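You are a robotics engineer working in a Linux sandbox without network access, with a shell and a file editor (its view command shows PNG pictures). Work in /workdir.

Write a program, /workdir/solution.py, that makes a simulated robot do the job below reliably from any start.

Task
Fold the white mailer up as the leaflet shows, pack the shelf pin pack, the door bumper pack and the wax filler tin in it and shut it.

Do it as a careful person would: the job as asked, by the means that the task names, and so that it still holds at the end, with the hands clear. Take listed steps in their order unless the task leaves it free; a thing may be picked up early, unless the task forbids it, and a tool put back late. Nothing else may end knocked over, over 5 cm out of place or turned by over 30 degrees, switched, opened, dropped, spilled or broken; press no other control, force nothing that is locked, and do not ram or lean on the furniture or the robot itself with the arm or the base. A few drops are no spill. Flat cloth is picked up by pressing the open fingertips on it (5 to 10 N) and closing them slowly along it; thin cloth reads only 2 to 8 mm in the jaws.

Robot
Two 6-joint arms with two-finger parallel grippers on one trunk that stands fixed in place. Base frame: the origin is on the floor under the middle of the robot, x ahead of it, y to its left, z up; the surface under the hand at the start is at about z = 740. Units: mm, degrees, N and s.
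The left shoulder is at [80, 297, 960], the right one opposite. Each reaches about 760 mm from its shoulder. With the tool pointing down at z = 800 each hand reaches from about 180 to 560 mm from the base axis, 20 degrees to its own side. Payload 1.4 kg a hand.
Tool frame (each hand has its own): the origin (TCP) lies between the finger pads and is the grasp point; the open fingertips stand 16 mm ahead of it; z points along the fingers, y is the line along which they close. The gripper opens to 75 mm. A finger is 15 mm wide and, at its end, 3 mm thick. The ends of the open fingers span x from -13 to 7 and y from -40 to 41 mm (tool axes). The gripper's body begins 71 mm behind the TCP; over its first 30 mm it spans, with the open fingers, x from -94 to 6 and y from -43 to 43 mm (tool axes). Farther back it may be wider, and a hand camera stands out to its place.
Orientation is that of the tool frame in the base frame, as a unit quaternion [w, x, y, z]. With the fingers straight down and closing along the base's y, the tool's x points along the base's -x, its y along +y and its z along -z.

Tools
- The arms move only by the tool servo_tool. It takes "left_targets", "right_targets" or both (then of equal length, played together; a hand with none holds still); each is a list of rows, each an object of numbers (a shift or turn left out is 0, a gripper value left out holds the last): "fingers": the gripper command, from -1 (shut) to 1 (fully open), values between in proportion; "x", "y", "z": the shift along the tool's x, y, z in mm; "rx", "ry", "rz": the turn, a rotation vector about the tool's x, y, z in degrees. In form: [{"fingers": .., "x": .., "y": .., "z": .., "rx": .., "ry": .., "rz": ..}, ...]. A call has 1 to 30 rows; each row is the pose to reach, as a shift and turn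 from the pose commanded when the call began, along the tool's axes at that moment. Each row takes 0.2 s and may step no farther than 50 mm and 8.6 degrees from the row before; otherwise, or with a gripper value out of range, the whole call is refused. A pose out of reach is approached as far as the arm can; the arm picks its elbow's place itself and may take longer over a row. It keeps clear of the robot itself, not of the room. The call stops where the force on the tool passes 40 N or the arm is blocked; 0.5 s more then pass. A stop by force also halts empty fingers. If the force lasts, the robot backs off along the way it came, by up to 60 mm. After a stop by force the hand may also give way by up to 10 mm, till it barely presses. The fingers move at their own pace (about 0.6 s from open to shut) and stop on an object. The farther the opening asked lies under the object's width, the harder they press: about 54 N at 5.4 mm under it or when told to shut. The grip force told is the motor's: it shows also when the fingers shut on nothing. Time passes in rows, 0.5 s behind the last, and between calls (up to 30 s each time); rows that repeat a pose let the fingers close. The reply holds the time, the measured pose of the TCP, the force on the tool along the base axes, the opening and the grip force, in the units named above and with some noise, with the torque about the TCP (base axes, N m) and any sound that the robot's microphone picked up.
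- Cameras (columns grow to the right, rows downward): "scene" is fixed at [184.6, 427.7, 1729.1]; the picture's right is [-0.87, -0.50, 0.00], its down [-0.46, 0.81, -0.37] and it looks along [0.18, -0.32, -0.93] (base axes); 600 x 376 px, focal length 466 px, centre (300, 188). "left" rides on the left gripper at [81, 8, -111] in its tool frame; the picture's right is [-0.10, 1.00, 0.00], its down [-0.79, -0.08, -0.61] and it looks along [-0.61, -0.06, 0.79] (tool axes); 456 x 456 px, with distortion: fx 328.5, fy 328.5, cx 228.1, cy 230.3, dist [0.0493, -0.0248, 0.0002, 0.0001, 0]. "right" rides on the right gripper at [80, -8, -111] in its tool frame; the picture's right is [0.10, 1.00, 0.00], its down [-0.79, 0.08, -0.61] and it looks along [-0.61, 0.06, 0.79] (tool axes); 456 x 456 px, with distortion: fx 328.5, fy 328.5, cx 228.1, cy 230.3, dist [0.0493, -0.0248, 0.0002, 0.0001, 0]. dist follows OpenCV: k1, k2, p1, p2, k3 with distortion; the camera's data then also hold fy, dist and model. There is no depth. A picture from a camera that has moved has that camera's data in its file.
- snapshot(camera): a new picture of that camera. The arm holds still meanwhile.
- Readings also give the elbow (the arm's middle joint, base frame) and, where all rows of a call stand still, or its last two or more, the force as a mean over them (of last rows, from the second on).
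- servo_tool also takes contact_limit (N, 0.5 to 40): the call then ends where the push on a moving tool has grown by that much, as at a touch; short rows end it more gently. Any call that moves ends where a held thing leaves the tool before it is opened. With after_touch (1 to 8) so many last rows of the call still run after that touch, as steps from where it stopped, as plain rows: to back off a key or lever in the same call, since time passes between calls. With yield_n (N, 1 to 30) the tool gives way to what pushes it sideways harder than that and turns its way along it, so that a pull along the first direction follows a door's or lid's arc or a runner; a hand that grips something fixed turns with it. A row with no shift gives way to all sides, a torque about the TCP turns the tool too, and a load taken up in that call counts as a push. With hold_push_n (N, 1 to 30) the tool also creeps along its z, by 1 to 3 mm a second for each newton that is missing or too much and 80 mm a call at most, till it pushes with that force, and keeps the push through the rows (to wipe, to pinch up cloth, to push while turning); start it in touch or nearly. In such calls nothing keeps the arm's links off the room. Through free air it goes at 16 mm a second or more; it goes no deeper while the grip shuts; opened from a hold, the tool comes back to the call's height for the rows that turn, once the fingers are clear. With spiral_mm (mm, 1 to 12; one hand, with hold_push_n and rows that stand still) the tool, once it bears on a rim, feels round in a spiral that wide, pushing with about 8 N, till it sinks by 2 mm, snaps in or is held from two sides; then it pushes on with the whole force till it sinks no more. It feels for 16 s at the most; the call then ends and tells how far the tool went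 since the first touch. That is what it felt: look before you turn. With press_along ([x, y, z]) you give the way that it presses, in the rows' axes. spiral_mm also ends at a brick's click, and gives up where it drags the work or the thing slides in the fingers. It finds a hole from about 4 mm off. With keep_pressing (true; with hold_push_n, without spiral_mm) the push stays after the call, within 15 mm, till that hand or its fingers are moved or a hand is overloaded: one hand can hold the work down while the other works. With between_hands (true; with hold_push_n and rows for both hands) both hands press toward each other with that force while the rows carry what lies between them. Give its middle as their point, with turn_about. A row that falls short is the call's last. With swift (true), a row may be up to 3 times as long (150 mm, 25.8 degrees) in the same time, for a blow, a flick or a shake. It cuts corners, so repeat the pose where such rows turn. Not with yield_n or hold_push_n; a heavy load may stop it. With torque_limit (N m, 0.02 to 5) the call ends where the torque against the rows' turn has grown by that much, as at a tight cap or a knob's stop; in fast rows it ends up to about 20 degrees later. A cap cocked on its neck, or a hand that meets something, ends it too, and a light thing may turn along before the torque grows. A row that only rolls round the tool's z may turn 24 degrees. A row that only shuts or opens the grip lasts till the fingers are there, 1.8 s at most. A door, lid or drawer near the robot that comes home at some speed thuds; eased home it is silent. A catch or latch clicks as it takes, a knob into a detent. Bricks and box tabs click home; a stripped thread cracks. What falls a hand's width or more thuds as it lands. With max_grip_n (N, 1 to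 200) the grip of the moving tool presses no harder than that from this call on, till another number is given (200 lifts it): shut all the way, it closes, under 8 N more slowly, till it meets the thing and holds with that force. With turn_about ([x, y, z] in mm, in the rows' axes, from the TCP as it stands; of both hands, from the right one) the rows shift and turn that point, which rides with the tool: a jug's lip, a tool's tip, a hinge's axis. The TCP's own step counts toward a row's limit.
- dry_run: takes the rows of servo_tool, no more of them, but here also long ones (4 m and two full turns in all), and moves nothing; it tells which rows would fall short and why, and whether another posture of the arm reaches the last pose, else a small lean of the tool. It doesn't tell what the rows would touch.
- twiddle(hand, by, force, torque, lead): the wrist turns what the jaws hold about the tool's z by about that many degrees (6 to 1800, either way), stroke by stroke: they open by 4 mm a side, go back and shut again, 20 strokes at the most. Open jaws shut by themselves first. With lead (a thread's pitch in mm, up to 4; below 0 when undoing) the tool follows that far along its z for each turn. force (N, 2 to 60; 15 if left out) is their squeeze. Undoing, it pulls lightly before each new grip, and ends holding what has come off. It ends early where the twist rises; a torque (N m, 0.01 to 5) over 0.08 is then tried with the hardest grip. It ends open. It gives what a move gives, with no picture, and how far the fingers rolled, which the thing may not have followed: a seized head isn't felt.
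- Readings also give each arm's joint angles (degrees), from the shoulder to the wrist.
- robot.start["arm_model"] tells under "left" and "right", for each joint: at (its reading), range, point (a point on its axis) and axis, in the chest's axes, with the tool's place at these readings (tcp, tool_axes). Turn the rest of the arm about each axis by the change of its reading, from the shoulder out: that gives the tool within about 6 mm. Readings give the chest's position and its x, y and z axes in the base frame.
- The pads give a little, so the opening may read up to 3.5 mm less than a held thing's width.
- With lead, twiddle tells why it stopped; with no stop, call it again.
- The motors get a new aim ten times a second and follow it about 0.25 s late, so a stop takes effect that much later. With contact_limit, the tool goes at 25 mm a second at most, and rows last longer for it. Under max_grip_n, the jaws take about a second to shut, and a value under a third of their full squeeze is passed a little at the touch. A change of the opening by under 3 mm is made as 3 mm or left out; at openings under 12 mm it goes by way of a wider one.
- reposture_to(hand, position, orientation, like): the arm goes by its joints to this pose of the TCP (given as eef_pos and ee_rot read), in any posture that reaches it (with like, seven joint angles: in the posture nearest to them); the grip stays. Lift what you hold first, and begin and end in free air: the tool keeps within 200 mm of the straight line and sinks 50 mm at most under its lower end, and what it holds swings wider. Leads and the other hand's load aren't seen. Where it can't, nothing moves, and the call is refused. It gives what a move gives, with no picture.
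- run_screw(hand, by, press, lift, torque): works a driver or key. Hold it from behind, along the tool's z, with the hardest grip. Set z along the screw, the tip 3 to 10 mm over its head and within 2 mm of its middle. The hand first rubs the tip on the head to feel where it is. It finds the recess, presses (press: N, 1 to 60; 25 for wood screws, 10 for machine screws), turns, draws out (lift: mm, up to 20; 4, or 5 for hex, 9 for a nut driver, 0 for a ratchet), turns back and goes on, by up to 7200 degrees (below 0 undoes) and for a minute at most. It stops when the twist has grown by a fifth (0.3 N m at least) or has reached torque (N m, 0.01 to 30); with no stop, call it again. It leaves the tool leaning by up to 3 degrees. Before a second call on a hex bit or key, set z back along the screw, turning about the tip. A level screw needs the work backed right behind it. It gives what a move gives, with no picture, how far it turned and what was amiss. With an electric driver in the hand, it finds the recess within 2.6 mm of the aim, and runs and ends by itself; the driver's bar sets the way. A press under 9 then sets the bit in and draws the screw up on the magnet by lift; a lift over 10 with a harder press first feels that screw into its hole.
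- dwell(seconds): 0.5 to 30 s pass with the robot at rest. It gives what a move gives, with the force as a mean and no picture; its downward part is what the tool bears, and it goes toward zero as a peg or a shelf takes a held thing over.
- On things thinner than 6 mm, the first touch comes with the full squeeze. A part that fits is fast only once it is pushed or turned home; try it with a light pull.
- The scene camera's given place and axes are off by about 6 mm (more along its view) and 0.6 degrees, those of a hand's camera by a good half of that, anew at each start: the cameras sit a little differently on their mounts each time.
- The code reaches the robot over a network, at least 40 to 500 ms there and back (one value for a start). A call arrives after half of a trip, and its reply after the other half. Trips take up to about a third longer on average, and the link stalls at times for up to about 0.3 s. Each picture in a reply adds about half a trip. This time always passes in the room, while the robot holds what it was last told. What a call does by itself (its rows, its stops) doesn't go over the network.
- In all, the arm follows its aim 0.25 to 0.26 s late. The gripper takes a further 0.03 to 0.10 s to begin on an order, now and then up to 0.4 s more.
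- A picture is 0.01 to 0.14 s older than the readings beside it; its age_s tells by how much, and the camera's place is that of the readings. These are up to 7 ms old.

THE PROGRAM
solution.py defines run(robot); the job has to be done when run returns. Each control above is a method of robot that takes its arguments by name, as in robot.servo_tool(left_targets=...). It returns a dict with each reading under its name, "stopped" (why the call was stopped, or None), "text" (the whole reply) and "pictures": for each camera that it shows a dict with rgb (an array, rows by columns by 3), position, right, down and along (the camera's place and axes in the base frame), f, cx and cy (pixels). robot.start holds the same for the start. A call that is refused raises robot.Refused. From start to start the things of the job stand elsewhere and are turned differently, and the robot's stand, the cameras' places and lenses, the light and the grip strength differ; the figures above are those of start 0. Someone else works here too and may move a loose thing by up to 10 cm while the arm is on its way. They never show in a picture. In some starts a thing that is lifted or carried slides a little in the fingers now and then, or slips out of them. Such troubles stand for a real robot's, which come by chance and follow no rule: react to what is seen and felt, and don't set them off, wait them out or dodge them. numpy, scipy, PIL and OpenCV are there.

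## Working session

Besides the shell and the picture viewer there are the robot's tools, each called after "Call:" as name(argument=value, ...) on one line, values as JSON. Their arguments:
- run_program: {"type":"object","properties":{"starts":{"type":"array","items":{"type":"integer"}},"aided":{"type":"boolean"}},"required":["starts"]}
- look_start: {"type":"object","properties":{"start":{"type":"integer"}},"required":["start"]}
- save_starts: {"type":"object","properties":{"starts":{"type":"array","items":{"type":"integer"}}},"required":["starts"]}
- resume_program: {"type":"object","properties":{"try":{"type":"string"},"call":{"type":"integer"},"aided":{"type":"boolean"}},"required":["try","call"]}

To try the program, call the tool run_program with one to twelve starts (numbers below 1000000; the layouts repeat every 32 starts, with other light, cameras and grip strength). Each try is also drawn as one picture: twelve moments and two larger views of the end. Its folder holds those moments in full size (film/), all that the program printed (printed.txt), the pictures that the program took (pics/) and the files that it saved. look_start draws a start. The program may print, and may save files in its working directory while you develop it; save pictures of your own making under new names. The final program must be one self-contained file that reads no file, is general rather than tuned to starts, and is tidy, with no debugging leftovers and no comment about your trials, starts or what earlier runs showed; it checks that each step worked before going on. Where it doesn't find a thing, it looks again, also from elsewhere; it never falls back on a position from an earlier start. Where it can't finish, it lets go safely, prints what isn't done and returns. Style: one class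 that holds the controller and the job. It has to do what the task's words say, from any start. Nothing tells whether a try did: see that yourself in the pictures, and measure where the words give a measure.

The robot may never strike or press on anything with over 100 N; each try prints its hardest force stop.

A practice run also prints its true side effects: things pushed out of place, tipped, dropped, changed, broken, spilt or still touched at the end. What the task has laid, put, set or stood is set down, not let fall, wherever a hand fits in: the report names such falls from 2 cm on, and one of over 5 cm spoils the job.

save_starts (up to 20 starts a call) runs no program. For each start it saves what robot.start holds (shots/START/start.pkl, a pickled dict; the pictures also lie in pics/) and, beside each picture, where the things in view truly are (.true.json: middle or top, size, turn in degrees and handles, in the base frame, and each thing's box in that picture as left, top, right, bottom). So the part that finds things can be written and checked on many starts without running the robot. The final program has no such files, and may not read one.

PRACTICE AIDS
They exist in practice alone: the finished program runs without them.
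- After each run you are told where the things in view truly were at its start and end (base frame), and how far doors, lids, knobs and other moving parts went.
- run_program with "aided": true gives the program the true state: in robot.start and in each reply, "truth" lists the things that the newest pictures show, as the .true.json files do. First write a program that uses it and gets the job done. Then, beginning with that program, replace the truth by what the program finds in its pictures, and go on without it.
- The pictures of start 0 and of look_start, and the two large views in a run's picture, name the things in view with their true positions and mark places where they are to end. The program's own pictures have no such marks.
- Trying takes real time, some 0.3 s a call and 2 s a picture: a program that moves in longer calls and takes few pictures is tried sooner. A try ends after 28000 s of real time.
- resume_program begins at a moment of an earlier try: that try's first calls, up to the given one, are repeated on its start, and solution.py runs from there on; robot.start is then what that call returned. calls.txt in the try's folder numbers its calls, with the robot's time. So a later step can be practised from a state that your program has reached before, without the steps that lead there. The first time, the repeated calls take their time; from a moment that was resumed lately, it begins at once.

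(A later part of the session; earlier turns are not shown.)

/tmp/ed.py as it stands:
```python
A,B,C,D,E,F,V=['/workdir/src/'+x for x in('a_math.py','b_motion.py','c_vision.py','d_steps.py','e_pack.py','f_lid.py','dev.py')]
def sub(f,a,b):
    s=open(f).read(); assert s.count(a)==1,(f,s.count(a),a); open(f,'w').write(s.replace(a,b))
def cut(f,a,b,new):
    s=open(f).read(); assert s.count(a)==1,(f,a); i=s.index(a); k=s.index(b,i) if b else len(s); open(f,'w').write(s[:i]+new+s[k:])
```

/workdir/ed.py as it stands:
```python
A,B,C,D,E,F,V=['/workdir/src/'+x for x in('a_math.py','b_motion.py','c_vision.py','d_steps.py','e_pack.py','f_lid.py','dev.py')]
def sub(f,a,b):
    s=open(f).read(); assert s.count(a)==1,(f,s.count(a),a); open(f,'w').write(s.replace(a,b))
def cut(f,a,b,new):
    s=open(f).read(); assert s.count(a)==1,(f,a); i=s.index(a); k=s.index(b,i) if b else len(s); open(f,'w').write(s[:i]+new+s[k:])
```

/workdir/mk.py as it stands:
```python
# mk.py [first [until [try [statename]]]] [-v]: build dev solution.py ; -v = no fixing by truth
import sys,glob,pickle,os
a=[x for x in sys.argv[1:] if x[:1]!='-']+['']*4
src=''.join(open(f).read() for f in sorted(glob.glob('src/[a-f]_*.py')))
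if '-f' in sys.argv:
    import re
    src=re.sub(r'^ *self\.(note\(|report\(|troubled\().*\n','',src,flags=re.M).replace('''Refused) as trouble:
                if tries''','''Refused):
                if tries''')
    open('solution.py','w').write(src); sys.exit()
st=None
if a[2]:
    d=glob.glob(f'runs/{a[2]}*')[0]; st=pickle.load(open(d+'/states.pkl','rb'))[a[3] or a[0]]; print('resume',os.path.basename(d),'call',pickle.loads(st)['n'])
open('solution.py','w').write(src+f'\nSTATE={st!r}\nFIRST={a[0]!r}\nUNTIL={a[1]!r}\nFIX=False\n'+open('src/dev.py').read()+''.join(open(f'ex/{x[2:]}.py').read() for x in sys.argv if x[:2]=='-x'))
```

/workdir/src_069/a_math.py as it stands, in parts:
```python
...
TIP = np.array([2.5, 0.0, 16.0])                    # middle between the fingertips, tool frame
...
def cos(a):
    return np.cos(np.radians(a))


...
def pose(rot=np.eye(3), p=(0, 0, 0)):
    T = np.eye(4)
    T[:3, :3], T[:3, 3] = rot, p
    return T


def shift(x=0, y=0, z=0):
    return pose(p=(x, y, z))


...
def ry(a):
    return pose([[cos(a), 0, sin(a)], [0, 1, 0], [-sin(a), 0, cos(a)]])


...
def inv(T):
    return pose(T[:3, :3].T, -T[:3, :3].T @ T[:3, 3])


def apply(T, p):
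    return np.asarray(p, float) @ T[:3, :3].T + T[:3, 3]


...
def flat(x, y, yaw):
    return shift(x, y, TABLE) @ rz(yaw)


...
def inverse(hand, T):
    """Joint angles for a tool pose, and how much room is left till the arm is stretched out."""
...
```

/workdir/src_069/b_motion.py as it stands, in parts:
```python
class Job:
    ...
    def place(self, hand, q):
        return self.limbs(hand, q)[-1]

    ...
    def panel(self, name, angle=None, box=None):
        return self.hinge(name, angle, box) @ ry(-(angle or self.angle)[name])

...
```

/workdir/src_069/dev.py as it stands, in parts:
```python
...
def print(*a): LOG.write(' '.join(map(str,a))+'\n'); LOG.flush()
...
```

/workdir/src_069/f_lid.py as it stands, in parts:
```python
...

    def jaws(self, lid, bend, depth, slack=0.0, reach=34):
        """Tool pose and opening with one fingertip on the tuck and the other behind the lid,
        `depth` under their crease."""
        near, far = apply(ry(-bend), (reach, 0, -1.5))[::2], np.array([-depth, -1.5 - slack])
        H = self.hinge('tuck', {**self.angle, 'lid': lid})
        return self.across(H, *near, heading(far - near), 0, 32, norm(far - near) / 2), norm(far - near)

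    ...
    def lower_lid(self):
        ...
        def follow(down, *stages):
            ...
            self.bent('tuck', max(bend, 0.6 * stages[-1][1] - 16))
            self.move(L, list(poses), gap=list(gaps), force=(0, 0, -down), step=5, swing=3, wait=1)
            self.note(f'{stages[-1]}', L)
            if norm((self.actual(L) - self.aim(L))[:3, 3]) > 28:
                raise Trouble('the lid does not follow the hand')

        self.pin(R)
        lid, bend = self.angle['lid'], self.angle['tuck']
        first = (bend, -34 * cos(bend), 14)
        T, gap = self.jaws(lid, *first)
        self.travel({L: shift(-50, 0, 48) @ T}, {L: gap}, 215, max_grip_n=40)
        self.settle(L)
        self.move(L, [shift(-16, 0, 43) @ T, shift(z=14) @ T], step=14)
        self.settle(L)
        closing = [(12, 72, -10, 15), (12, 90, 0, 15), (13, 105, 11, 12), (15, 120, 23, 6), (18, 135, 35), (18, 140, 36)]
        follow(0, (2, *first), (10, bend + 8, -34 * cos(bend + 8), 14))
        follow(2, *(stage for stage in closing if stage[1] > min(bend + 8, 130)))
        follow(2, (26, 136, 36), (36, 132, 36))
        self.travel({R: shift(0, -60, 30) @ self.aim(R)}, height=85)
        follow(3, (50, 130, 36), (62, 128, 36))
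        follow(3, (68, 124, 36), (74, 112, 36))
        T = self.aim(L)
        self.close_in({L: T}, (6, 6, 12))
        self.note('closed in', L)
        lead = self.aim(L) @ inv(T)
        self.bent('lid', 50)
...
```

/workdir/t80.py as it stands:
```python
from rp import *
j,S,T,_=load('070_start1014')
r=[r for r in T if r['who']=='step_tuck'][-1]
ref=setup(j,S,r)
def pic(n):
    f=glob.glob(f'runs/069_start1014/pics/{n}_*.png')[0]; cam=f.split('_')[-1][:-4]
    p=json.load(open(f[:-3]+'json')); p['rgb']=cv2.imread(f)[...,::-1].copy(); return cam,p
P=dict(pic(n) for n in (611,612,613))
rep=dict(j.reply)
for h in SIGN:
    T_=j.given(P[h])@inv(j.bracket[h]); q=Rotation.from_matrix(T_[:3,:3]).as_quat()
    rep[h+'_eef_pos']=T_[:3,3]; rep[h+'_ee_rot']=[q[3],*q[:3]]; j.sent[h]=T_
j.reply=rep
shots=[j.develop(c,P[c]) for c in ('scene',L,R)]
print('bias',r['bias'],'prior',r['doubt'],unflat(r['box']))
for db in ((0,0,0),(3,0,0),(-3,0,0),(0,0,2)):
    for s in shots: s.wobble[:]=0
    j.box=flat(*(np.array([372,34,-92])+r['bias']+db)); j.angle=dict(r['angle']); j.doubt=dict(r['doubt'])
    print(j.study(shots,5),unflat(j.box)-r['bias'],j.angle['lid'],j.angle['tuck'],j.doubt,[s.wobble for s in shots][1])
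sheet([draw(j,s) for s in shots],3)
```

```bash
cd /workdir; cat src/a_sight.py
```

```text
NAMES = list(PANELS)
WOBBLE = np.array([0.7, 0.7, 0.7, 0.12, 0.12, 0.12])       # how far a camera may be off in any one picture


def lineage(name):
    """A panel and all that it hangs on."""
    return [name] + lineage(PANELS[name][0]) if name else []


def unfolded(name):
    """A panel's frame in the flat blank."""
    return unfolded(PANELS[name][0]) @ PANELS[name][1] if name else np.eye(4)


def build_blank():
    """A map of the flat blank that holds each panel's number, and points along the panels' rims:
    the number, the place, the outward direction and whether the card is cut there."""
    chart, rims = np.full((900, 1000), -1, np.int32), []
    outlines = [(k, apply(unfolded(name), np.c_[o, np.zeros(len(o))])) for k, (name, (_, _, o)) in enumerate(PANELS.items())]
    slots = [(0, np.array([(x + a, y + b, 1.5) for a, b in ((-2.1, -12.2), (-2.1, 12.2), (2.1, 12.2), (2.1, -12.2))]))
             for x in (-85.9, 85.9) for y in (-32.2, 32.2)]
    for i, (k, outline) in enumerate(outlines + slots):
        cv2.fillPoly(chart, [(outline[:, :2] * 2 + (500, 270)).round().astype(np.int32)], k if i < len(outlines) else -1)
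        sense = np.sign(cv2.contourArea(outline[:, :2].astype(np.float32), True)) * (1 if i < len(outlines) else -1)
        for a, b in zip(outline, np.roll(outline, -1, 0)):
            n = int(norm(b - a) / 5)
            rims += [(k, a + (b - a) * (j + 0.5) / n, sense * np.cross(b - a, (0, 0, 1)) / norm(b - a)) for j in range(n)]
    owner, place, outward = map(np.array, zip(*rims))
    return chart, SimpleNamespace(owner=owner, place=place, outward=outward, cut=charted(chart, place + outward) < 0)


def charted(chart, p):
    column, row = np.clip(p[..., 0] * 2 + 500.5, 0, 999), np.clip(p[..., 1] * 2 + 270.5, 0, 899)
    return chart[row.astype(int), column.astype(int)]


CHART, RIMS = build_blank()
UNFOLD = np.array([inv(unfolded(name)) for name in NAMES])
CARRIES = {name: np.array([name in lineage(other) for other in NAMES]) for name in NAMES}


def unit(v):
    return v / np.maximum(norm(v), 1e-9)[..., None]


def dot(a, b):
    return (a * b).sum(-1)


def cuboid(xs, ys, zs):
    return list(product(xs, ys, zs))


def arm_parts(F, gap):
    """Corners of convex parts that cover the arm with link frames F, the fingers and their body last."""
    fingers = [cuboid((-3, 8), (s * (gap / 2 - 1), s * (gap / 2 + 4)), [17])
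               + cuboid((-45, 8), (s * (gap / 2 - 1), s * (gap / 2 + 30)), [-71]) for s in (1, -1)]
    parts = [(1, cuboid((-45, 45), (-45, 45), (-60, 300))), (2, cuboid((-40, 275), (-36, 36), (0, 92))),
             (3, cuboid((-40, 85), (-38, 38), (-108, 30))), (6, cuboid((-82, -6), (-38, 38), (-200, -100))),
             (6, cuboid((0, 106), (-30, 30), (-135, -92))), (6, cuboid((-94, 9), (-55, 55), (-101, -62)))]
    return [apply(F[k], corners) for k, corners in parts + [(6, finger) for finger in fingers]]


def pixels(shot, camera, points):
    """Where points lie in a picture, and how far before the camera."""
    p = apply(inv(camera), points)
    return p[..., :2] / np.maximum(p[..., 2:], 8) * shot.f + shot.centre, p[..., 2]


def pierce(frames, eye, points):
    """For each panel and point: how far before the point the line of sight meets that panel."""
    back = np.linalg.inv(frames)
    origin = back[:, None, :3, :3] @ eye + back[:, None, :3, 3] - (0, 0, 1.5)
    ray = (points - eye) @ back[:, :3, :3].transpose(0, 2, 1)
    t = -origin[..., 2] / np.where(abs(ray[..., 2]) < 1e-6, 1e-6, ray[..., 2])
    met = (charted(CHART, origin + t[..., None] * ray) == np.arange(len(frames))[:, None]) & (t > 0)
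    return np.where(met, (1 - t) * norm(points - eye), -np.inf)


def visible_edges(frames, shot, camera):
    """Points of the mailer at which a picture should step from bright to dark: their panels, their
    places, and the pixels that each moves toward the dark side per mm in space."""
    eye, n = camera[:3, 3], len(RIMS.owner)
    owner, cut, side = np.tile(RIMS.owner, 2), np.tile(RIMS.cut, 2), np.repeat([1.0, -1.0], n)
    turned = frames[owner, :3, :3]
    place = dot(turned, np.tile(RIMS.place, (2, 1))[:, None]) + frames[owner, :3, 3]
    outward, face = dot(turned, np.tile(RIMS.outward, (2, 1))[:, None]), turned[:, :, 2] * side[:, None]
    place += 1.5 * face * cut[:, None]
    uv, depth = pixels(shot, camera, place)
    across = unit(np.cross(place - eye, np.cross(face, outward)))
    dark = cut * (dot(eye - place, outward) > 0) * 3 * abs(dot(across, face)) * shot.f / np.maximum(depth, 1)
    facing = dot(unit(eye - place), face) > np.where(cut, 0, np.where(owner, 0.22, 1))     # creases show less well
    band = dark > np.where(facing, 1.5, 0.6)            # the dark cut face shows; a narrow one only before other card
    across *= np.sign(dot(across, np.where(band[:, None], -face, outward)))[:, None]
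    place += 1.5 * across * ~cut[:, None]
    keep = (band | facing) & (depth > 30) & (uv > 0).all(1) & (uv < shot.size).all(1)
    owner, place, across, band, dark, depth, cut = (a[keep] for a in (owner, place, across, band, dark, depth, cut))
    hits = pierce(frames, eye, place + across * np.where(cut, 0.8, 2)[:, None])
    hits[owner, np.arange(len(owner))] = -np.inf
    nearest = hits.max(0)
    keep = np.where(band, (nearest < 3) & ((dark > 1.5) | (nearest > -1e6)), nearest < -1e6)
    slope = across * (shot.f / depth / norm(across @ camera[:3, :2]))[:, None]
    return owner[keep], place[keep], slope[keep]


def steps_near(shot, uv, way, reach):
    """The four best steps from bright to dark along a line through each point: how many pixels
    off they lie, and how clear they are, from 0 to 1."""
    run = np.arange(-reach - 2, reach + 3)
    spots = (uv[:, None] + way[:, None] * run[:, None]).astype(np.float32)
    aside = (way[:, None, ::-1] * (1.2, -1.2)).astype(np.float32)
    level = sum(cv2.remap(shot.light, spots + k * aside, None, cv2.INTER_LINEAR, borderMode=cv2.BORDER_REPLICATE)
                for k in (-1, 0, 1)) / 3
    fall = level[:, :-2] - level[:, 2:]
    before, here, after = fall[:, :-2], fall[:, 1:-1], fall[:, 2:]
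    free = cv2.remap(shot.free, spots, None, cv2.INTER_NEAREST)[:, 2:-2]
    clear = np.clip((here - 0.04) / 0.2, 0, 1) * (here >= before) * (here > after) * free
    off = run[2:-2] + np.clip(0.5 * (before - after) / np.minimum(before - 2 * here + after, -1e-6), -0.5, 0.5)
    best = np.argsort(-clear * (1 + here / 10 - abs(off) / reach / 2), 1)[:, :4]
    return np.take_along_axis(off, best, 1), np.take_along_axis(clear, best, 1), free[:, reach] > 0


def outline_of(name, yaw):
    """A thing's outline about its middle."""
    width, length, _ = SIZES[name]
    if name == TIN:
        return width / 2 * np.c_[cos(np.arange(0, 360, 15)), sin(np.arange(0, 360, 15))]
    return np.array([(-1, -1), (1, -1), (1, 1), (-1, 1)]) * (width / 2, length / 2) @ rz(-yaw)[:2, :2]


def room_at(place, outlines):
    """How far a place on the table lies from the nearest of some outlines."""
    return min(-cv2.pointPolygonTest(outline, (float(place[0]), float(place[1])), True) for outline in outlines)


class Trouble(Exception):
    """A step cannot be carried out or did not work."""
```

```bash
cd /workdir; cat >> t80.py <<'E'
j.box=flat(*(np.array([372,34,-92])+r['bias']))
for p,q,g in (([416.8, 39.3, 959.2],[0.234, 0.703, 0.652, -0.159],42.1),([340.6, 41.2, 884.3],[0.179, 0.696, 0.66, -0.218],30)):
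    T_=pose(Rotation.from_quat([*q[1:],q[0]]).as_matrix(),p); A=inv(j.box)@j.place(L,inverse(L,T_)[0])
    print(apply(A,TIP),apply(A,TIP+(0,g/2,0)),apply(A,TIP-(0,g/2,0)))
j.angle.update(back=91.2,lid=6.9,tuck=44); H=inv(j.box)@j.panel('tuck'); print('crease',H[:3,3],'tip',apply(H,(57,0,0)))
T_=pose(Rotation.from_quat([0.703, 0.652, -0.159,0.234]).as_matrix(),[416.8, 39.3, 959.2]); A=inv(j.panel('tuck'))@j.place(L,inverse(L,T_)[0]); print(apply(A,TIP+(0,21,0)),apply(A,TIP-(0,21,0)))
E
python3 t80.py | tail -4;  for d in runs/068_* runs/070_*; do echo "${d#runs/} $(grep -E '\(10, |\(18, 140' $d/log.txt | sed -E 's/^\[[0-9]+\] //; s/ F\[[^]]*\]//; s/ B\([^)]*\)//;s/np.float64\(([0-9]+)[^l]*l[^)]*\), 14\) l/\1/' | tr '\n' '|' | cut -c1-200)"; done
```

```text
[  5.4  43.5 210.3] [  5.6  64.1 214.3] [  5.3  22.8 206.4]
[  6.8 -34.  133.1] [  7.3 -19.  133.5] [  6.2 -49.  132.7]
crease [ -0.   43.2 185.1] tip [ -0.   -1.7 220.1]
[  1.5  -5.6 -35.8] [29.2 -5.3 -4.3]
068_start217 (10, 48 [3 37 213] e[3 6 7] g40.1/0 lid:6 tuck:45|(18, 140, 36) l [2 27 164] e[2 4 16] g25.2/2 lid:12 tuck:122|
068_start218 (10, 54, np.float64(-19.984698577944087), 14) l [2 34 209] e[2 2 5] g42.2/0 lid:7 tuck:51|(18, 140, 36) l [2 26 163] e[2 2 15] g25.8/3 lid:13 tuck:118|
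068_start219 (10, 54, np.float64(-19.984698577944087), 14) l [3 36 210] e[3 5 6] g42.1/0 tuck:48 lid:8|(18, 140, 36) l [3 24 160] e[3 1 12] g26.5/1 tuck:128 lid:13|
068_start220 (10, 54, np.float64(-19.984698577944087), 14) l [2 35 210] e[2 3 6] g42.1/0 lid:7 tuck:50|(18, 140, 36) l [3 27 159] e[3 3 11] g26.8/1 back:91 lid:10 tuck:131|
068_start221 (10, 48 [2 36 211] e[2 3 5] g39.1/0 lid:7 tuck:49|(18, 140, 36) l [2 28 161] e[2 5 13] g26.7/2 back:91 lid:11 tuck:127|
068_start222 (10, 49 [2 34 212] e[2 5 7] g40.2/0 lid:6 tuck:49|(18, 140, 36) l [2 24 161] e[2 2 14] g25.4/2 lid:13 tuck:121|
068_start223 (10, 54, np.float64(-19.984698577944087), 14) l [3 37 211] e[3 5 7] g42.2/0 lid:7 tuck:48|(18, 140, 36) l [5 27 162] e[5 3 14] g27.0/1 back:91 lid:11 tuck:123|
068_start224 (10, 54, np.float64(-19.984698577944087), 14) l [2 37 209] e[2 5 5] g42.2/0 lid:7 tuck:51|(18, 140, 36) l [2 28 161] e[2 5 13] g25.9/1 back:91 lid:12 tuck:127|
068_start225 (10, 54, np.float64(-19.984698577944087), 14) l [2 35 210] e[2 3 6] g42.1/0 back:91 lid:8 tuck:51|(18, 140, 36) l [2 27 158] e[2 3 10] g26.9/1 lid:12 tuck:133|
068_start226 (10, 54, np.float64(-19.984698577944087), 14) l [2 36 211] e[2 4 7] g42.2/0 lid:7 tuck:50|(18, 140, 36) l [1 27 160] e[1 3 12] g26.6/1 lid:11 tuck:131|
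068_start227 (10, 54, np.float64(-19.984698577944087), 14) l [1 31 206] e[1 1 2] g42.3/0 back:90 lid:-1|(18, 140, 36) l [1 61 181] e[1 39 33] g25.2/1 lid:-6 tuck:35|(10, 44 [2 37 211] e[2 4 3] g37.2/0 back:91 lid:
068_start228 (10, 54, np.float64(-19.984698577944087), 14) l [4 37 211] e[4 5 7] g42.2/0 back:91 lid:7 tuck:49|(18, 140, 36) l [5 29 162] e[5 6 14] g25.5/3 lid:11 tuck:128|
070_start1014 (10, 49 [5 34 213] e[5 4 7] g40.2/0 lid:7 tuck:48|(18, 140, 36) l [5 26 163] e[5 3 15] g25.9/1 lid:11 tuck:128|
070_start231 (10, 54, np.float64(-19.984698577944087), 14) l [1 35 208] e[1 4 5] g42.1/0 lid:7 tuck:51|(18, 140, 36) l [2 27 161] e[2 3 13] g25.7/4 lid:11 tuck:126|
070_start232 (10, 51 [4 35 210] e[4 3 5] g40.2/0 tuck:48 lid:7|(18, 140, 36) l [4 26 160] e[4 3 12] g26.5/2 tuck:127 lid:11|
070_start233 (10, 54, np.float64(-19.984698577944087), 14) l [2 36 207] e[2 4 3] g42.1/0 lid:7 tuck:50|(18, 140, 36) l [2 28 156] e[2 4 8] g26.2/1 lid:10 tuck:135|
070_start234 (10, 50 [6 35 210] e[6 4 6] g40.2/0 lid:6 tuck:48|(18, 140, 36) l [7 26 159] e[7 3 12] g25.7/2 lid:11 tuck:130|
070_start235 (10, 51 [1 35 208] e[1 3 3] g41.2/0 back:91 lid:7 tuck:53|(18, 140, 36) l [2 28 159] e[2 4 11] g26.2/2 lid:12 tuck:124|
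070_start236 (10, 54, np.float64(-19.984698577944087), 14) l [4 35 209] e[4 3 5] g42.2/0 back:91 lid:7 tuck:51|(18, 140, 36) l [2 28 161] e[2 5 13] g25.6/1 lid:11 tuck:128|
070_start237 (10, 54, np.float64(-19.984698577944087), 14) l [3 32 213] e[3 3 10] g42.1/0 lid:6 tuck:49|(18, 140, 36) l [3 24 165] e[3 1 17] g26.8/1 lid:12 tuck:112|
070_start238 (10, 52 [2 35 208] e[2 3 4] g41.1/0 lid:8 tuck:50|(18, 140, 36) l [1 27 162] e[1 4 14] g26.3/2 lid:12 tuck:125|
070_start239 (10, 54, np.float64(-19.984698577944087), 14) l [3 36 211] e[3 5 8] g42.2/0 lid:6 tuck:48|(18, 140, 36) l [4 29 162] e[4 5 14] g25.0/3 lid:10 tuck:126|
070_start246 (10, 54, np.float64(-19.984698577944087), 14) l [2 33 209] e[2 2 5] g42.2/0 lid:8 tuck:50|(18, 140, 36) l [2 23 161] e[2 0 13] g25.5/2 lid:14 tuck:127|
070_start278 (10, 48 [4 36 213] e[4 3 7] g39.3/0 lid:6 tuck:45|(18, 140, 36) l [4 27 163] e[4 4 15] g27.1/1 lid:10 tuck:124|
```

```bash
cd /workdir; cat > ex/lidx.py <<'E'

OFF=(0,7,0)
_j=Job.jaws
def _jaws(s,*a,**k):
    T,g=_j(s,*a,**k); return shift(*(s.box[:3,:3]@OFF))@T,g
Job.jaws=_jaws
Job.attempt=lambda s,step,mend: step()
E
python3 - <<'E'
import sys; sys.path.insert(0,'/workdir')
from ed import *
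sub(F,"""        follow(2, *(stage for stage in closing if stage[1] > min(bend + 8, 130)))
""","""        for stage in closing:
            if stage[1] > min(bend + 8, 130):
                follow(2, stage)
""")
E
python3 mk.py lid '' 070_start237 -xlidx
```

```text
resume 070_start237 call 598
```

Call:
resume_program(try="070_start237", call=598, aided=true)

```text
start 237: the program ran to its end; ended at 1114 s after 32 calls; force stops 1, the hardest at 40 N; side effects: none; picture: runs/073_start237/film.png
truly, at the start (base frame, mm): white mailer middle [445.0, 102.0, 741.0], turned -90.0 degrees; shelf pin pack middle [454.0, -191.0, 749.0], turned 59.0 degrees; white mailer inside top [449.0, 102.0, 743.0], turned -90.0 degrees; door bumper pack middle [672.0, -137.0, 748.0], turned 171.0 degrees; wax filler tin middle [756.0, -98.0, 749.0], turned 145.0 degrees; spin cap middle [420.0, -561.0, 755.0], turned 0.0 degrees; spin cap middle [420.0, -495.0, 755.0], turned 0.0 degrees; blue square tile middle [435.0, -400.0, 745.0], turned -90.0 degrees; white mailer front wall middle [352.0, 102.0, 741.0], turned to 0.0 degrees (shut 90.0, open 0.0); white mailer right front ear middle [353.0, -16.0, 741.0], turned to -0.0 degrees (shut 90.0, open 0.0); yellow square tile middle [513.0, -400.0, 745.0], turned -90.0 degrees; white mailer left front ear middle [352.0, 219.0, 741.0], turned to -0.0 degrees (shut 90.0, open 0.0); white mailer right outer wall middle [446.0, -24.0, 741.0], turned to 0.0 degrees (shut 90.0, open 0.0); teal oblong tile middle [445.0, -785.0, 745.0], turned 0.0 degrees; white mailer right wall top middle [446.0, -60.0, 741.0], turned to 0.0 degrees (shut 90.0, open 0.0); setting board middle [605.0, -595.0, 766.0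], turned -90.0 degrees
truly, at the end (base frame, mm): spin cap middle [420.0, -495.0, 755.0], turned 0.0 degrees; spin cap middle [420.0, -561.0, 755.0], turned 0.0 degrees; blue square tile middle [435.0, -400.0, 745.0], turned -90.0 degrees; yellow square tile middle [513.0, -400.0, 745.0], turned -90.0 degrees; teal oblong tile middle [445.0, -785.0, 745.0], turned 0.0 degrees
truly, parts that move: white mailer front wall turns from 90 (shut) to 0 (open) degrees: 0 at the start, -0.1 to 151 on the way, 89.2 at the end; white mailer right front ear turns from 90 (shut) to 0 (open) degrees: -0 at the start, -38.6 to 153.6 on the way, 89.6 at the end; white mailer left front ear turns from 90 (shut) to 0 (open) degrees: -0 at the start, -38.6 to 153.7 on the way, 89.5 at the end; white mailer right outer wall turns from 90 (shut) to 0 (open) degrees: 0 at the start, -4.4 to 90.4 on the way, 89.7 at the end; white mailer right wall top turns from 90 (shut) to 0 (open) degrees: 0 at the start, -0.3 to 80.6 on the way, 77.7 at the end; white mailer left inner wall turns from 90 (shut) to 0 (open) degrees: 0 at the start, 0 to 136.6 on the way, 97.2 at the end; white mailer left wall top turns from 90 (shut) to 0 (open) degrees: 0 at the start, -0.3 to 85.3 on the way, 82.1 at the end; white mailer left outer wall turns from 90 (shut) to 0 (open) degrees: 0 at the start, -2.2 to 90.5 on the way, 89.6 at the end
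```

```bash
cd /workdir; cat > lg.sh <<'E'
#!/bin/bash
d=$(ls -d /workdir/runs/0[0-9][0-9]_* /workdir/runs/1[0-9][0-9]_* 2>/dev/null | tail -1); echo $d | sed 's|.*/||'
sed -E 's/np.float64\((-?[0-9]+)[^)]*\)/\1/g; s/^\[[0-9]+\] //' $d/log.txt | cut -c1-170
E
chmod +x lg.sh; ./lg.sh
```

```text
073_start237
== lid [600] t=1060
(10, 54, -19, 14) l [3 40 209] e[3 4 6] F[1 4 2] g42.1/0 B(389,35,-94,0) lid:6 tuck:48
(12, 72, -10, 15) l [2 33 195] e[2 1 3] F[1 4 2] g48.1/0 lid:11 tuck:62
(12, 90, 0, 15) l [2 31 187] e[2 -2 4] F[0 2 4] g51.0/0 tuck:77
(13, 105, 11, 12) l [3 29 176] e[3 -4 5] F[-1 -1 4] g48.1/0 lid:12 tuck:94
(15, 120, 23, 6) l [2 27 169] e[2 -3 9] F[0 -3 4] g38.2/0 tuck:104
  [610] !! stopped in row 5 (left hand): the held thing left the tool; the comman 
(18, 135, 35) l [2 29 159] e[2 1 11] F[0 -3 4] g28.9/1 lid:10 tuck:122
(18, 140, 36) l [2 30 158] e[2 1 11] F[0 -1 5] g26.3/1 tuck:127
(36, 132, 36) l [3 9 146] e[3 5 14] F[0 1 5] g29.6/2 lid:23
(62, 128, 36) l [3 -22 105] e[3 -3 7] F[1 0 4] g33.3/4 lid:53
(74, 112, 36) l [2 -34 75] e[2 -6 -3] F[1 2 2] g40.3/2 B(391,35,-94,0) lid:72 tuck:114
closed in l [-4 -30 76] e[-3 -11 -9] F[1 -1 0] g39.8/1 B(397,39,-95,0) tuck:108
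released l [-6 -36 89] e[-6 3 -1] F[0 -1 1] g58.5/1 lid:68 tuck:104
down l [-5 -42 72] e[-5 0 -3] F[0 0 4] g58.5/0 lid:84 tuck:95
pressed l [-10 -47 60] e[-10 -5 -14] F[2 1 11] g58.5/0 lid:91 tuck:89
look step_lid 0.81 
== end [630] t=1114
```

```bash
cd /workdir; cat > lx.sh <<'E'
#!/bin/bash
# lx.sh dy dz try
cd /workdir; sed -i "s/^OFF=.*/OFF=(0,$1,$2)/" ex/lidx.py; python3 mk.py lid '' ${3:-070_start237} -xlidx
E
chmod +x lx.sh; cp src/f_lid.py /tmp/f_stage.py; cp src_069/f_lid.py src/f_lid.py; ./lx.sh 11 0
```

```text
resume 070_start237 call 598
```

Call:
resume_program(try="070_start237", call=598, aided=true)

```text
start 237: the program ran to its end; ended at 1111 s after 28 calls; force stops 0; side effects: none; picture: runs/074_start237/film.png
truly, at the start (base frame, mm): white mailer middle [445.0, 102.0, 741.0], turned -90.0 degrees; shelf pin pack middle [454.0, -191.0, 749.0], turned 59.0 degrees; white mailer inside top [449.0, 102.0, 743.0], turned -90.0 degrees; door bumper pack middle [672.0, -137.0, 748.0], turned 171.0 degrees; wax filler tin middle [756.0, -98.0, 749.0], turned 145.0 degrees; spin cap middle [420.0, -561.0, 755.0], turned 0.0 degrees; spin cap middle [420.0, -495.0, 755.0], turned 0.0 degrees; blue square tile middle [435.0, -400.0, 745.0], turned -90.0 degrees; white mailer front wall middle [352.0, 102.0, 741.0], turned to 0.0 degrees (shut 90.0, open 0.0); white mailer right front ear middle [353.0, -16.0, 741.0], turned to -0.0 degrees (shut 90.0, open 0.0); yellow square tile middle [513.0, -400.0, 745.0], turned -90.0 degrees; white mailer left front ear middle [352.0, 219.0, 741.0], turned to -0.0 degrees (shut 90.0, open 0.0); white mailer right outer wall middle [446.0, -24.0, 741.0], turned to 0.0 degrees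 (shut 90.0, open 0.0); teal oblong tile middle [445.0, -785.0, 745.0], turned 0.0 degrees; white mailer right wall top middle [446.0, -60.0, 741.0], turned to 0.0 degrees (shut 90.0, open 0.0); setting board middle [605.0, -595.0, 766.0], turned -90.0 degrees
truly, at the end (base frame, mm): spin cap middle [420.0, -495.0, 755.0], turned 0.0 degrees; spin cap middle [420.0, -561.0, 755.0], turned 0.0 degrees; blue square tile middle [435.0, -400.0, 745.0], turned -90.0 degrees; yellow square tile middle [513.0, -400.0, 745.0], turned -90.0 degrees; teal oblong tile middle [445.0, -785.0, 745.0], turned 0.0 degrees; black liner middle [550.0, -330.0, 747.0], turned 0.0 degrees
truly, parts that move: white mailer front wall turns from 90 (shut) to 0 (open) degrees: 0 at the start, 0 to 89.6 on the way, 89.2 at the end; white mailer right front ear turns from 90 (shut) to 0 (open) degrees: -0 at the start, -0 to 90 on the way, 89.6 at the end; white mailer left front ear turns from 90 (shut) to 0 (open) degrees: -0 at the start, -0 to -0 on the way, -0 at the end; white mailer right outer wall turns from 90 (shut) to 0 (open) degrees: 0 at the start, 0 to 90.4 on the way, 89.7 at the end; white mailer right wall top turns from 90 (shut) to 0 (open) degrees: 0 at the start, 0 to 77.8 on the way, 77.7 at the end; white mailer right inner wall turns from 90 (shut) to 0 (open) degrees: 101.5 at the start, 101.5 to 101.5 on the way, 101.5 at the end; white mailer right back ear turns from 90 (shut) to 0 (open) degrees: 90.1 at the start, 90.1 to 90.1 on the way, 90.1 at the end; white mailer right lid wing turns from 90 (shut) to 0 (open) degrees: 89.6 at the start, 89.6 to 89.6 on the way, 89.6 at the end
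```

```bash
cd /workdir; ./lg.sh; cp /tmp/f_stage.py src/f_lid.py; ./lx.sh 11 0
```

```text
074_start237
== lid [600] t=1060
(10, 54, -19, 14) l [2 42 212] e[2 2 8] F[0 3 1] g42.1/0 B(389,35,-94,0) lid:5 tuck:47
(18, 140, 36) l [2 30 164] e[2 -4 17] F[-1 -3 5] g25.2/2 lid:10 tuck:119
(36, 132, 36) l [4 10 147] e[4 2 15] F[-1 2 6] g30.2/2 lid:22 tuck:127
(62, 128, 36) l [4 -21 106] e[4 -6 8] F[2 2 1] g33.3/3 lid:52 tuck:129
(74, 112, 36) l [4 -32 79] e[4 -8 1] F[1 1 2] g40.6/3 B(391,35,-94,0) lid:69 tuck:117
closed in l [-2 -27 75] e[0 -12 -4] F[-1 -2 2] g40.3/2 B(397,38,-95,0) lid:73 tuck:113
released l [-5 -38 86] e[-2 1 2] F[0 -1 0] g58.0/0 lid:70 tuck:103
down l [-5 -43 70] e[-2 -1 1] F[0 0 3] g58.0/0 lid:85 tuck:94
pressed l [-8 -48 60] e[-6 -5 -9] F[-1 0 12] g58.0/0 lid:91 tuck:89
look step_lid 0.80  B(396,40,-95,0)
== end [626] t=1111
resume 070_start237 call 598
```

Call:
resume_program(try="070_start237", call=598, aided=true)

```text
start 237: the program ran to its end; ended at 1115 s after 34 calls; force stops 0; side effects: none; picture: runs/075_start237/film.png
truly, at the start (base frame, mm): white mailer middle [445.0, 102.0, 741.0], turned -90.0 degrees; shelf pin pack middle [454.0, -191.0, 749.0], turned 59.0 degrees; white mailer inside top [449.0, 102.0, 743.0], turned -90.0 degrees; door bumper pack middle [672.0, -137.0, 748.0], turned 171.0 degrees; wax filler tin middle [756.0, -98.0, 749.0], turned 145.0 degrees; spin cap middle [420.0, -561.0, 755.0], turned 0.0 degrees; spin cap middle [420.0, -495.0, 755.0], turned 0.0 degrees; blue square tile middle [435.0, -400.0, 745.0], turned -90.0 degrees; white mailer front wall middle [352.0, 102.0, 741.0], turned to 0.0 degrees (shut 90.0, open 0.0); white mailer right front ear middle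 [353.0, -16.0, 741.0], turned to -0.0 degrees (shut 90.0, open 0.0); yellow square tile middle [513.0, -400.0, 745.0], turned -90.0 degrees; white mailer left front ear middle [352.0, 219.0, 741.0], turned to -0.0 degrees (shut 90.0, open 0.0); white mailer right outer wall middle [446.0, -24.0, 741.0], turned to 0.0 degrees (shut 90.0, open 0.0); teal oblong tile middle [445.0, -785.0, 745.0], turned 0.0 degrees; white mailer right wall top middle [446.0, -60.0, 741.0], turned to 0.0 degrees (shut 90.0, open 0.0); setting board middle [605.0, -595.0, 766.0], turned -90.0 degrees
truly, at the end (base frame, mm): spin cap middle [420.0, -495.0, 755.0], turned 0.0 degrees; spin cap middle [420.0, -561.0, 755.0], turned 0.0 degrees; blue square tile middle [435.0, -400.0, 745.0], turned -90.0 degrees; yellow square tile middle [513.0, -400.0, 745.0], turned -90.0 degrees; teal oblong tile middle [445.0, -785.0, 745.0], turned 0.0 degrees; black liner middle [550.0, -330.0, 747.0], turned 0.0 degrees
truly, parts that move: white mailer front wall turns from 90 (shut) to 0 (open) degrees: 0 at the start, 0 to 89.6 on the way, 89.2 at the end; white mailer right front ear turns from 90 (shut) to 0 (open) degrees: -0 at the start, -0 to 90 on the way, 89.6 at the end; white mailer left front ear turns from 90 (shut) to 0 (open) degrees: -0 at the start, -0 to -0 on the way, -0 at the end; white mailer right outer wall turns from 90 (shut) to 0 (open) degrees: 0 at the start, 0 to 90.4 on the way, 89.7 at the end; white mailer right wall top turns from 90 (shut) to 0 (open) degrees: 0 at the start, 0 to 77.8 on the way, 77.7 at the end; white mailer right inner wall turns from 90 (shut) to 0 (open) degrees: 101.5 at the start, 101.5 to 101.5 on the way, 101.5 at the end; white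 mailer right back ear turns from 90 (shut) to 0 (open) degrees: 90.1 at the start, 90.1 to 90.1 on the way, 90.1 at the end; white mailer right lid wing turns from 90 (shut) to 0 (open) degrees: 89.6 at the start, 89.6 to 89.6 on the way, 89.6 at the end
```

```bash
cd /workdir; ./lg.sh
```

```text
075_start237
== lid [600] t=1060
(10, 54, -19, 14) l [2 44 208] e[2 3 5] F[0 3 0] g42.1/0 B(389,35,-94,0) lid:6 tuck:47
(12, 72, -10, 15) l [2 38 195] e[2 2 2] F[1 3 2] g48.1/0 lid:12 tuck:56
(12, 90, 0, 15) l [2 37 188] e[2 0 5] F[1 3 5] g51.0/0 tuck:73
(13, 105, 11, 12) l [2 33 179] e[2 -3 7] F[-2 -3 5] g48.1/0 lid:13 tuck:90
(15, 120, 23, 6) l [1 32 173] e[1 -2 13] F[-2 -4 6] g38.5/1 tuck:101
(18, 135, 35) l [2 30 159] e[2 -2 10] F[0 -3 4] g29.1/1 lid:9 tuck:124
(18, 140, 36) l [3 32 157] e[3 -1 10] F[0 -2 5] g26.3/2 tuck:130
(36, 132, 36) l [4 15 144] e[4 7 12] F[0 2 5] g30.4/2 lid:20 tuck:134
(62, 128, 36) l [4 -18 105] e[4 -3 7] F[1 2 2] g31.7/3 lid:51 tuck:135
(74, 112, 36) l [3 -31 76] e[3 -7 -2] F[0 1 2] g42.1/3 lid:70 tuck:118
  [619] !! stopped in row 2 (left hand): the held thing left the tool; the comman 
closed in l [-3 -25 76] e[-1 -9 -7] F[1 -2 0] g41.6/1 B(398,39,-95,0) tuck:114
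released l [-6 -35 89] e[-3 4 2] F[0 0 1] g56.2/0 B(396,41,-95,0) lid:68 tuck:104
down l [-7 -41 71] e[-5 2 -2] F[1 1 3] g59.3/0 lid:84 tuck:95
pressed l [-11 -46 60] e[-9 -3 -13] F[2 -1 12] g59.0/0 lid:91 tuck:89
look step_lid 0.81 
== end [632] t=1115
```

```bash
cd /workdir; cp src_069/f_lid.py src/f_lid.py; ./lx.sh 9 -3 070_start1014
```

```text
resume 070_start1014 call 637
```

Call:
resume_program(try="070_start1014", call=637, aided=true)

```text
start 1014: the program ran to its end; ended at 1273 s after 10 calls; force stops 0; side effects: wj mailer flap is still touched; wj mailer right roll is still touched; picture: runs/076_start1014/film.png
truly, at the start (base frame, mm): white mailer middle [391.0, 195.0, 741.0], turned -118.0 degrees; shelf pin pack middle [437.0, -78.0, 749.0], turned 46.0 degrees; white mailer inside top [394.0, 193.0, 743.0], turned -118.0 degrees; door bumper pack middle [349.0, -131.0, 748.0], turned 93.0 degrees; wax filler tin middle [672.0, -63.0, 749.0], turned 55.0 degrees; spin cap middle [320.0, -511.0, 755.0], turned 0.0 degrees; spin cap middle [320.0, -445.0, 755.0], turned 0.0 degrees; blue square tile middle [335.0, -350.0, 745.0], turned -90.0 degrees; white mailer right front ear middle [254.0, 135.0, 741.0], turned to -0.0 degrees (shut 90.0, open 0.0); yellow square tile middle [413.0, -350.0, 745.0], turned -90.0 degrees; setting board middle [505.0, -545.0, 766.0], turned -90.0 degrees; white mailer front wall middle [308.0, 239.0, 741.0], turned to 0.0 degrees (shut 90.0, open 0.0); white mailer right outer wall middle [332.0, 84.0, 741.0], turned to 0.0 degrees (shut 90.0, open 0.0); white mailer right wall top middle [315.0, 52.0, 741.0], turned to 0.0 degrees (shut 90.0, open 0.0); yellow square tile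 middle [491.0, -350.0, 745.0], turned -90.0 degrees; white mailer right inner wall middle [298.0, 21.0, 741.0], turned to 0.0 degrees (shut 90.0, open 0.0)
truly, at the end (base frame, mm): white mailer middle [379.0, 34.0, 741.0], turned -93.0 degrees; shelf pin pack middle [384.0, 76.0, 752.0], turned 85.0 degrees; white mailer inside top [383.0, 34.0, 743.0], turned -93.0 degrees; door bumper pack middle [362.0, 14.0, 751.0], turned 176.0 degrees; wax filler tin middle [409.0, -2.0, 752.0], turned 34.0 degrees; white mailer right wall top middle [374.0, -55.0, 807.0], turned to 82.1 degrees (shut 90.0, open 0.0); white mailer tuck flap middle [352.0, 36.0, 897.0], turned to 82.4 degrees (shut 90.0, open 0.0); white mailer right front ear middle [340.0, -53.0, 773.0], turned to 90.0 degrees (shut 90.0, open 0.0); white mailer right lid wing middle [384.0, -48.0, 846.0], turned to 89.9 degrees (shut 90.0, open 0.0); white mailer right inner wall middle [374.0, -51.0, 775.0], turned to 97.2 degrees (shut 90.0, open 0.0); white mailer right outer wall middle [373.0, -59.0, 774.0], turned to 90.3 degrees (shut 90.0, open 0.0); white mailer lid middle [410.0, 33.0, 858.0], turned to 31.8 degrees (shut 90.0, open 0.0); white mailer front wall middle [317.0, 38.0, 774.0], turned to 89.8 degrees (shut 90.0, open 0.0); white mailer left lid wing middle [394.0, 116.0, 846.0], turned to 89.9 degrees (shut 90.0, open 0.0); white mailer back wall middle [441.0, 31.0, 774.0], turned to 89.4 degrees (shut 90.0, open 0.0); white mailer left wall top middle [384.0, 124.0, 807.0], turned to 81.0 degrees (shut 90.0, open 0.0)
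truly, parts that move: white mailer right front ear turns from 90 (shut) to 0 (open) degrees: -0 at the start, -36.9 to 153.2 on the way, 90 at the end; white mailer front wall turns from 90 (shut) to 0 (open) degrees: 0 at the start, 0 to 150.6 on the way, 89.8 at the end; white mailer right outer wall turns from 90 (shut) to 0 (open) degrees: 0 at the start, -4.4 to 90.4 on the way, 90.3 at the end; white mailer right wall top turns from 90 (shut) to 0 (open) degrees: 0 at the start, -0.4 to 85.1 on the way, 82.1 at the end; white mailer right inner wall turns from 90 (shut) to 0 (open) degrees: 0 at the start, 0 to 137.9 on the way, 97.2 at the end; white mailer left front ear turns from 90 (shut) to 0 (open) degrees: -0 at the start, -36.9 to 153.6 on the way, 89.6 at the end; white mailer left outer wall turns from 90 (shut) to 0 (open) degrees: 0 at the start, -0.1 to 90.4 on the way, 89.6 at the end; white mailer left wall top turns from 90 (shut) to 0 (open) degrees: 0 at the start, -0.4 to 84 on the way, 81 at the end
```

```bash
cd /workdir; ./lg.sh
```

```text
076_start1014
== lid [639] t=1256
(10, 49, -22, 14) l [5 43 210] e[5 4 7] F[0 2 1] g40.2/0 B(379,34,-93,0) lid:6 tuck:45
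(18, 140, 36) l [6 3 165] e[6 -28 20] F[-1 -4 10] g27.0/4 back:89 lid:32 tuck:82
  File follow:1824 < lower_lid:1836 < step_lid:1857 < <lambda>:2081 < run:2070
Trouble('the lid does not follow the hand')
```

```bash
cd /workdir; python3 - <<'E'
from ed import *
sub(F,"def jaws(self, lid, bend, depth, slack=0.0, reach=34):","def jaws(self, lid, bend, depth, slack=0.0):")
sub(F,"""        near, far = apply(ry(-bend), (reach, 0, -1.5))[::2]""","""        reach = np.interp(bend, (90, 128), (41, 34)) if slack else 34
        near, far = apply(ry(-bend), (reach, 0, -1.5))[::2]""")
sub(F,"first = (bend, -34 * cos(bend), 14)","first = (bend, -41 * cos(bend), 14)")
sub(F,"(10, bend + 8, -34 * cos(bend + 8), 14))","(10, bend + 8, -41 * cos(bend + 8), 14))")
sub(F,"closing = [(12, 72, -10, 15),","closing = [(12, 72, -12, 15),")
sub(F,"""        follow(2, *(stage for stage in closing if stage[1] > min(bend + 8, 130)))
""","""        for stage in closing:
            if stage[1] > min(bend + 8, 130):
                follow(2, stage)
""")
E
./lx.sh 9 -3 070_start1014
```

```text
resume 070_start1014 call 637
```

Call:
resume_program(try="070_start1014", call=637, aided=true)

```text
start 1014: the program ran to its end; ended at 1317 s after 33 calls; force stops 0; side effects: none; picture: runs/077_start1014/film.png
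truly, at the start (base frame, mm): white mailer middle [391.0, 195.0, 741.0], turned -118.0 degrees; shelf pin pack middle [437.0, -78.0, 749.0], turned 46.0 degrees; white mailer inside top [394.0, 193.0, 743.0], turned -118.0 degrees; door bumper pack middle [349.0, -131.0, 748.0], turned 93.0 degrees; wax filler tin middle [672.0, -63.0, 749.0], turned 55.0 degrees; spin cap middle [320.0, -511.0, 755.0], turned 0.0 degrees; spin cap middle [320.0, -445.0, 755.0], turned 0.0 degrees; blue square tile middle [335.0, -350.0, 745.0], turned -90.0 degrees; white mailer right front ear middle [254.0, 135.0, 741.0], turned to -0.0 degrees (shut 90.0, open 0.0); yellow square tile middle [413.0, -350.0, 745.0], turned -90.0 degrees; setting board middle [505.0, -545.0, 766.0], turned -90.0 degrees; white mailer front wall middle [308.0, 239.0, 741.0], turned to 0.0 degrees (shut 90.0, open 0.0); white mailer right outer wall middle [332.0, 84.0, 741.0], turned to 0.0 degrees (shut 90.0, open 0.0); white mailer right wall top middle [315.0, 52.0, 741.0], turned to 0.0 degrees (shut 90.0, open 0.0); yellow square tile middle [491.0, -350.0, 745.0], turned -90.0 degrees; white mailer right inner wall middle [298.0, 21.0, 741.0], turned to 0.0 degrees (shut 90.0, open 0.0)
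truly, at the end (base frame, mm): spin cap middle [320.0, -511.0, 755.0], turned 0.0 degrees; spin cap middle [320.0, -445.0, 755.0], turned 0.0 degrees; blue square tile middle [335.0, -350.0, 745.0], turned -90.0 degrees; yellow square tile middle [413.0, -350.0, 745.0], turned -90.0 degrees; teal oblong tile middle [345.0, -735.0, 745.0], turned 0.0 degrees; setting board middle [505.0, -545.0, 766.0], turned -90.0 degrees; yellow square tile middle [491.0, -350.0, 745.0], turned -90.0 degrees; black liner middle [450.0, -280.0, 747.0], turned 0.0 degrees; white oblong tile middle [345.0, -813.0, 745.0], turned 0.0 degrees; black liner middle [450.0, -235.0, 747.0], turned 0.0 degrees; white oblong tile middle [473.0, -735.0, 745.0], turned 0.0 degrees
truly, parts that move: white mailer right front ear turns from 90 (shut) to 0 (open) degrees: -0 at the start, -0 to 90 on the way, 89.6 at the end; white mailer front wall turns from 90 (shut) to 0 (open) degrees: 0 at the start, 0 to 89.8 on the way, 89.2 at the end; white mailer right outer wall turns from 90 (shut) to 0 (open) degrees: 0 at the start, 0 to 90.4 on the way, 89.6 at the end; white mailer right wall top turns from 90 (shut) to 0 (open) degrees: 0 at the start, 0 to 82.1 on the way, 82.1 at the end; white mailer right inner wall turns from 90 (shut) to 0 (open) degrees: 0 at the start, 0 to 97.2 on the way, 97.2 at the end; white mailer right back ear turns from 90 (shut) to 0 (open) degrees: 90 at the start, 90 to 90 on the way, 90 at the end; white mailer right lid wing turns from 90 (shut) to 0 (open) degrees: 89.9 at the start, 89.8 to 89.9 on the way, 89.8 at the end; white mailer tuck flap turns from 90 (shut) to 0 (open) degrees: 41.9 at the start, 41.9 to 146.3 on the way, 88.6 at the end
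```

```bash
cd /workdir; ./lg.sh; ./lx.sh 15 -4 070_start1014
```

```text
077_start1014
== lid [639] t=1256
(10, 49, -26, 14) l [5 38 212] e[5 2 5] F[1 4 1] g44.2/0 B(379,34,-93,0) lid:7 tuck:47
(12, 72, -12, 15) l [5 31 197] e[5 1 7] F[2 4 3] g55.4/0 lid:12 tuck:65
(12, 90, 0, 15) l [5 29 187] e[5 -2 8] F[-1 1 5] g58.4/0 lid:14 tuck:84
(13, 105, 11, 12) l [5 28 175] e[5 -5 7] F[-1 -1 6] g50.4/0 tuck:107
(15, 120, 23, 6) l [5 29 161] e[5 -3 5] F[-1 -3 2] g39.5/1 lid:6 tuck:123
(18, 135, 35) l [5 33 154] e[5 4 9] F[0 -5 2] g28.3/2 lid:7 tuck:139
(18, 140, 36) l [5 36 151] e[5 4 7] F[0 1 4] g25.1/2 tuck:146
(36, 132, 36) l [5 17 139] e[5 11 11] F[0 3 2] g29.6/2 lid:19 tuck:144
(62, 128, 36) l [6 -16 106] e[6 1 11] F[1 1 2] g32.0/3 B(376,34,-93,0) lid:50 tuck:142
(74, 112, 36) l [5 -29 77] e[5 -3 2] F[-1 1 2] g43.2/4 lid:70 tuck:127
closed in l [-2 -28 72] e[5 -8 -3] F[1 0 1] g40.6/2 B(379,41,-94,0) lid:77
released l [-8 -39 82] e[-1 3 0] F[-1 -2 2] g57.8/1 B(379,44,-95,0) lid:74 tuck:102
down l [-8 -43 67] e[0 3 0] F[0 0 5] g57.8/0 front:89 lid:90 tuck:89
pressed l [-11 -42 65] e[-4 4 -2] F[-2 -3 17] g57.6/0
look step_lid 0.80 
== end [670] t=1317
resume 070_start1014 call 637
```

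Call:
resume_program(try="070_start1014", call=637, aided=true)

```text
start 1014: the program ran to its end; ended at 1317 s after 33 calls; force stops 0; side effects: none; picture: runs/078_start1014/film.png
truly, at the start (base frame, mm): white mailer middle [391.0, 195.0, 741.0], turned -118.0 degrees; shelf pin pack middle [437.0, -78.0, 749.0], turned 46.0 degrees; white mailer inside top [394.0, 193.0, 743.0], turned -118.0 degrees; door bumper pack middle [349.0, -131.0, 748.0], turned 93.0 degrees; wax filler tin middle [672.0, -63.0, 749.0], turned 55.0 degrees; spin cap middle [320.0, -511.0, 755.0], turned 0.0 degrees; spin cap middle [320.0, -445.0, 755.0], turned 0.0 degrees; blue square tile middle [335.0, -350.0, 745.0], turned -90.0 degrees; white mailer right front ear middle [254.0, 135.0, 741.0], turned to -0.0 degrees (shut 90.0, open 0.0); yellow square tile middle [413.0, -350.0, 745.0], turned -90.0 degrees; setting board middle [505.0, -545.0, 766.0], turned -90.0 degrees; white mailer front wall middle [308.0, 239.0, 741.0], turned to 0.0 degrees (shut 90.0, open 0.0); white mailer right outer wall middle [332.0, 84.0, 741.0], turned to 0.0 degrees (shut 90.0, open 0.0); white mailer right wall top middle [315.0, 52.0, 741.0], turned to 0.0 degrees (shut 90.0, open 0.0); yellow square tile middle [491.0, -350.0, 745.0], turned -90.0 degrees; white mailer right inner wall middle [298.0, 21.0, 741.0], turned to 0.0 degrees (shut 90.0, open 0.0)
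truly, at the end (base frame, mm): spin cap middle [320.0, -511.0, 755.0], turned 0.0 degrees; spin cap middle [320.0, -445.0, 755.0], turned 0.0 degrees; blue square tile middle [335.0, -350.0, 745.0], turned -90.0 degrees; yellow square tile middle [413.0, -350.0, 745.0], turned -90.0 degrees; teal oblong tile middle [345.0, -735.0, 745.0], turned 0.0 degrees; setting board middle [505.0, -545.0, 766.0], turned -90.0 degrees; yellow square tile middle [491.0, -350.0, 745.0], turned -90.0 degrees; black liner middle [450.0, -280.0, 747.0], turned 0.0 degrees; white oblong tile middle [345.0, -813.0, 745.0], turned 0.0 degrees; black liner middle [450.0, -235.0, 747.0], turned 0.0 degrees; white oblong tile middle [473.0, -735.0, 745.0], turned 0.0 degrees
truly, parts that move: white mailer right front ear turns from 90 (shut) to 0 (open) degrees: -0 at the start, -0 to 90 on the way, 89.6 at the end; white mailer front wall turns from 90 (shut) to 0 (open) degrees: 0 at the start, 0 to 89.8 on the way, 89.3 at the end; white mailer right outer wall turns from 90 (shut) to 0 (open) degrees: 0 at the start, 0 to 90.4 on the way, 89.6 at the end; white mailer right wall top turns from 90 (shut) to 0 (open) degrees: 0 at the start, 0 to 82.1 on the way, 82.1 at the end; white mailer right inner wall turns from 90 (shut) to 0 (open) degrees: 0 at the start, 0 to 97.2 on the way, 97.2 at the end; white mailer right back ear turns from 90 (shut) to 0 (open) degrees: 90 at the start, 90 to 90 on the way, 90 at the end; white mailer right lid wing turns from 90 (shut) to 0 (open) degrees: 89.9 at the start, 89.8 to 89.9 on the way, 89.8 at the end; white mailer tuck flap turns from 90 (shut) to 0 (open) degrees: 41.9 at the start, 41.9 to 144.8 on the way, 88.5 at the end
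```

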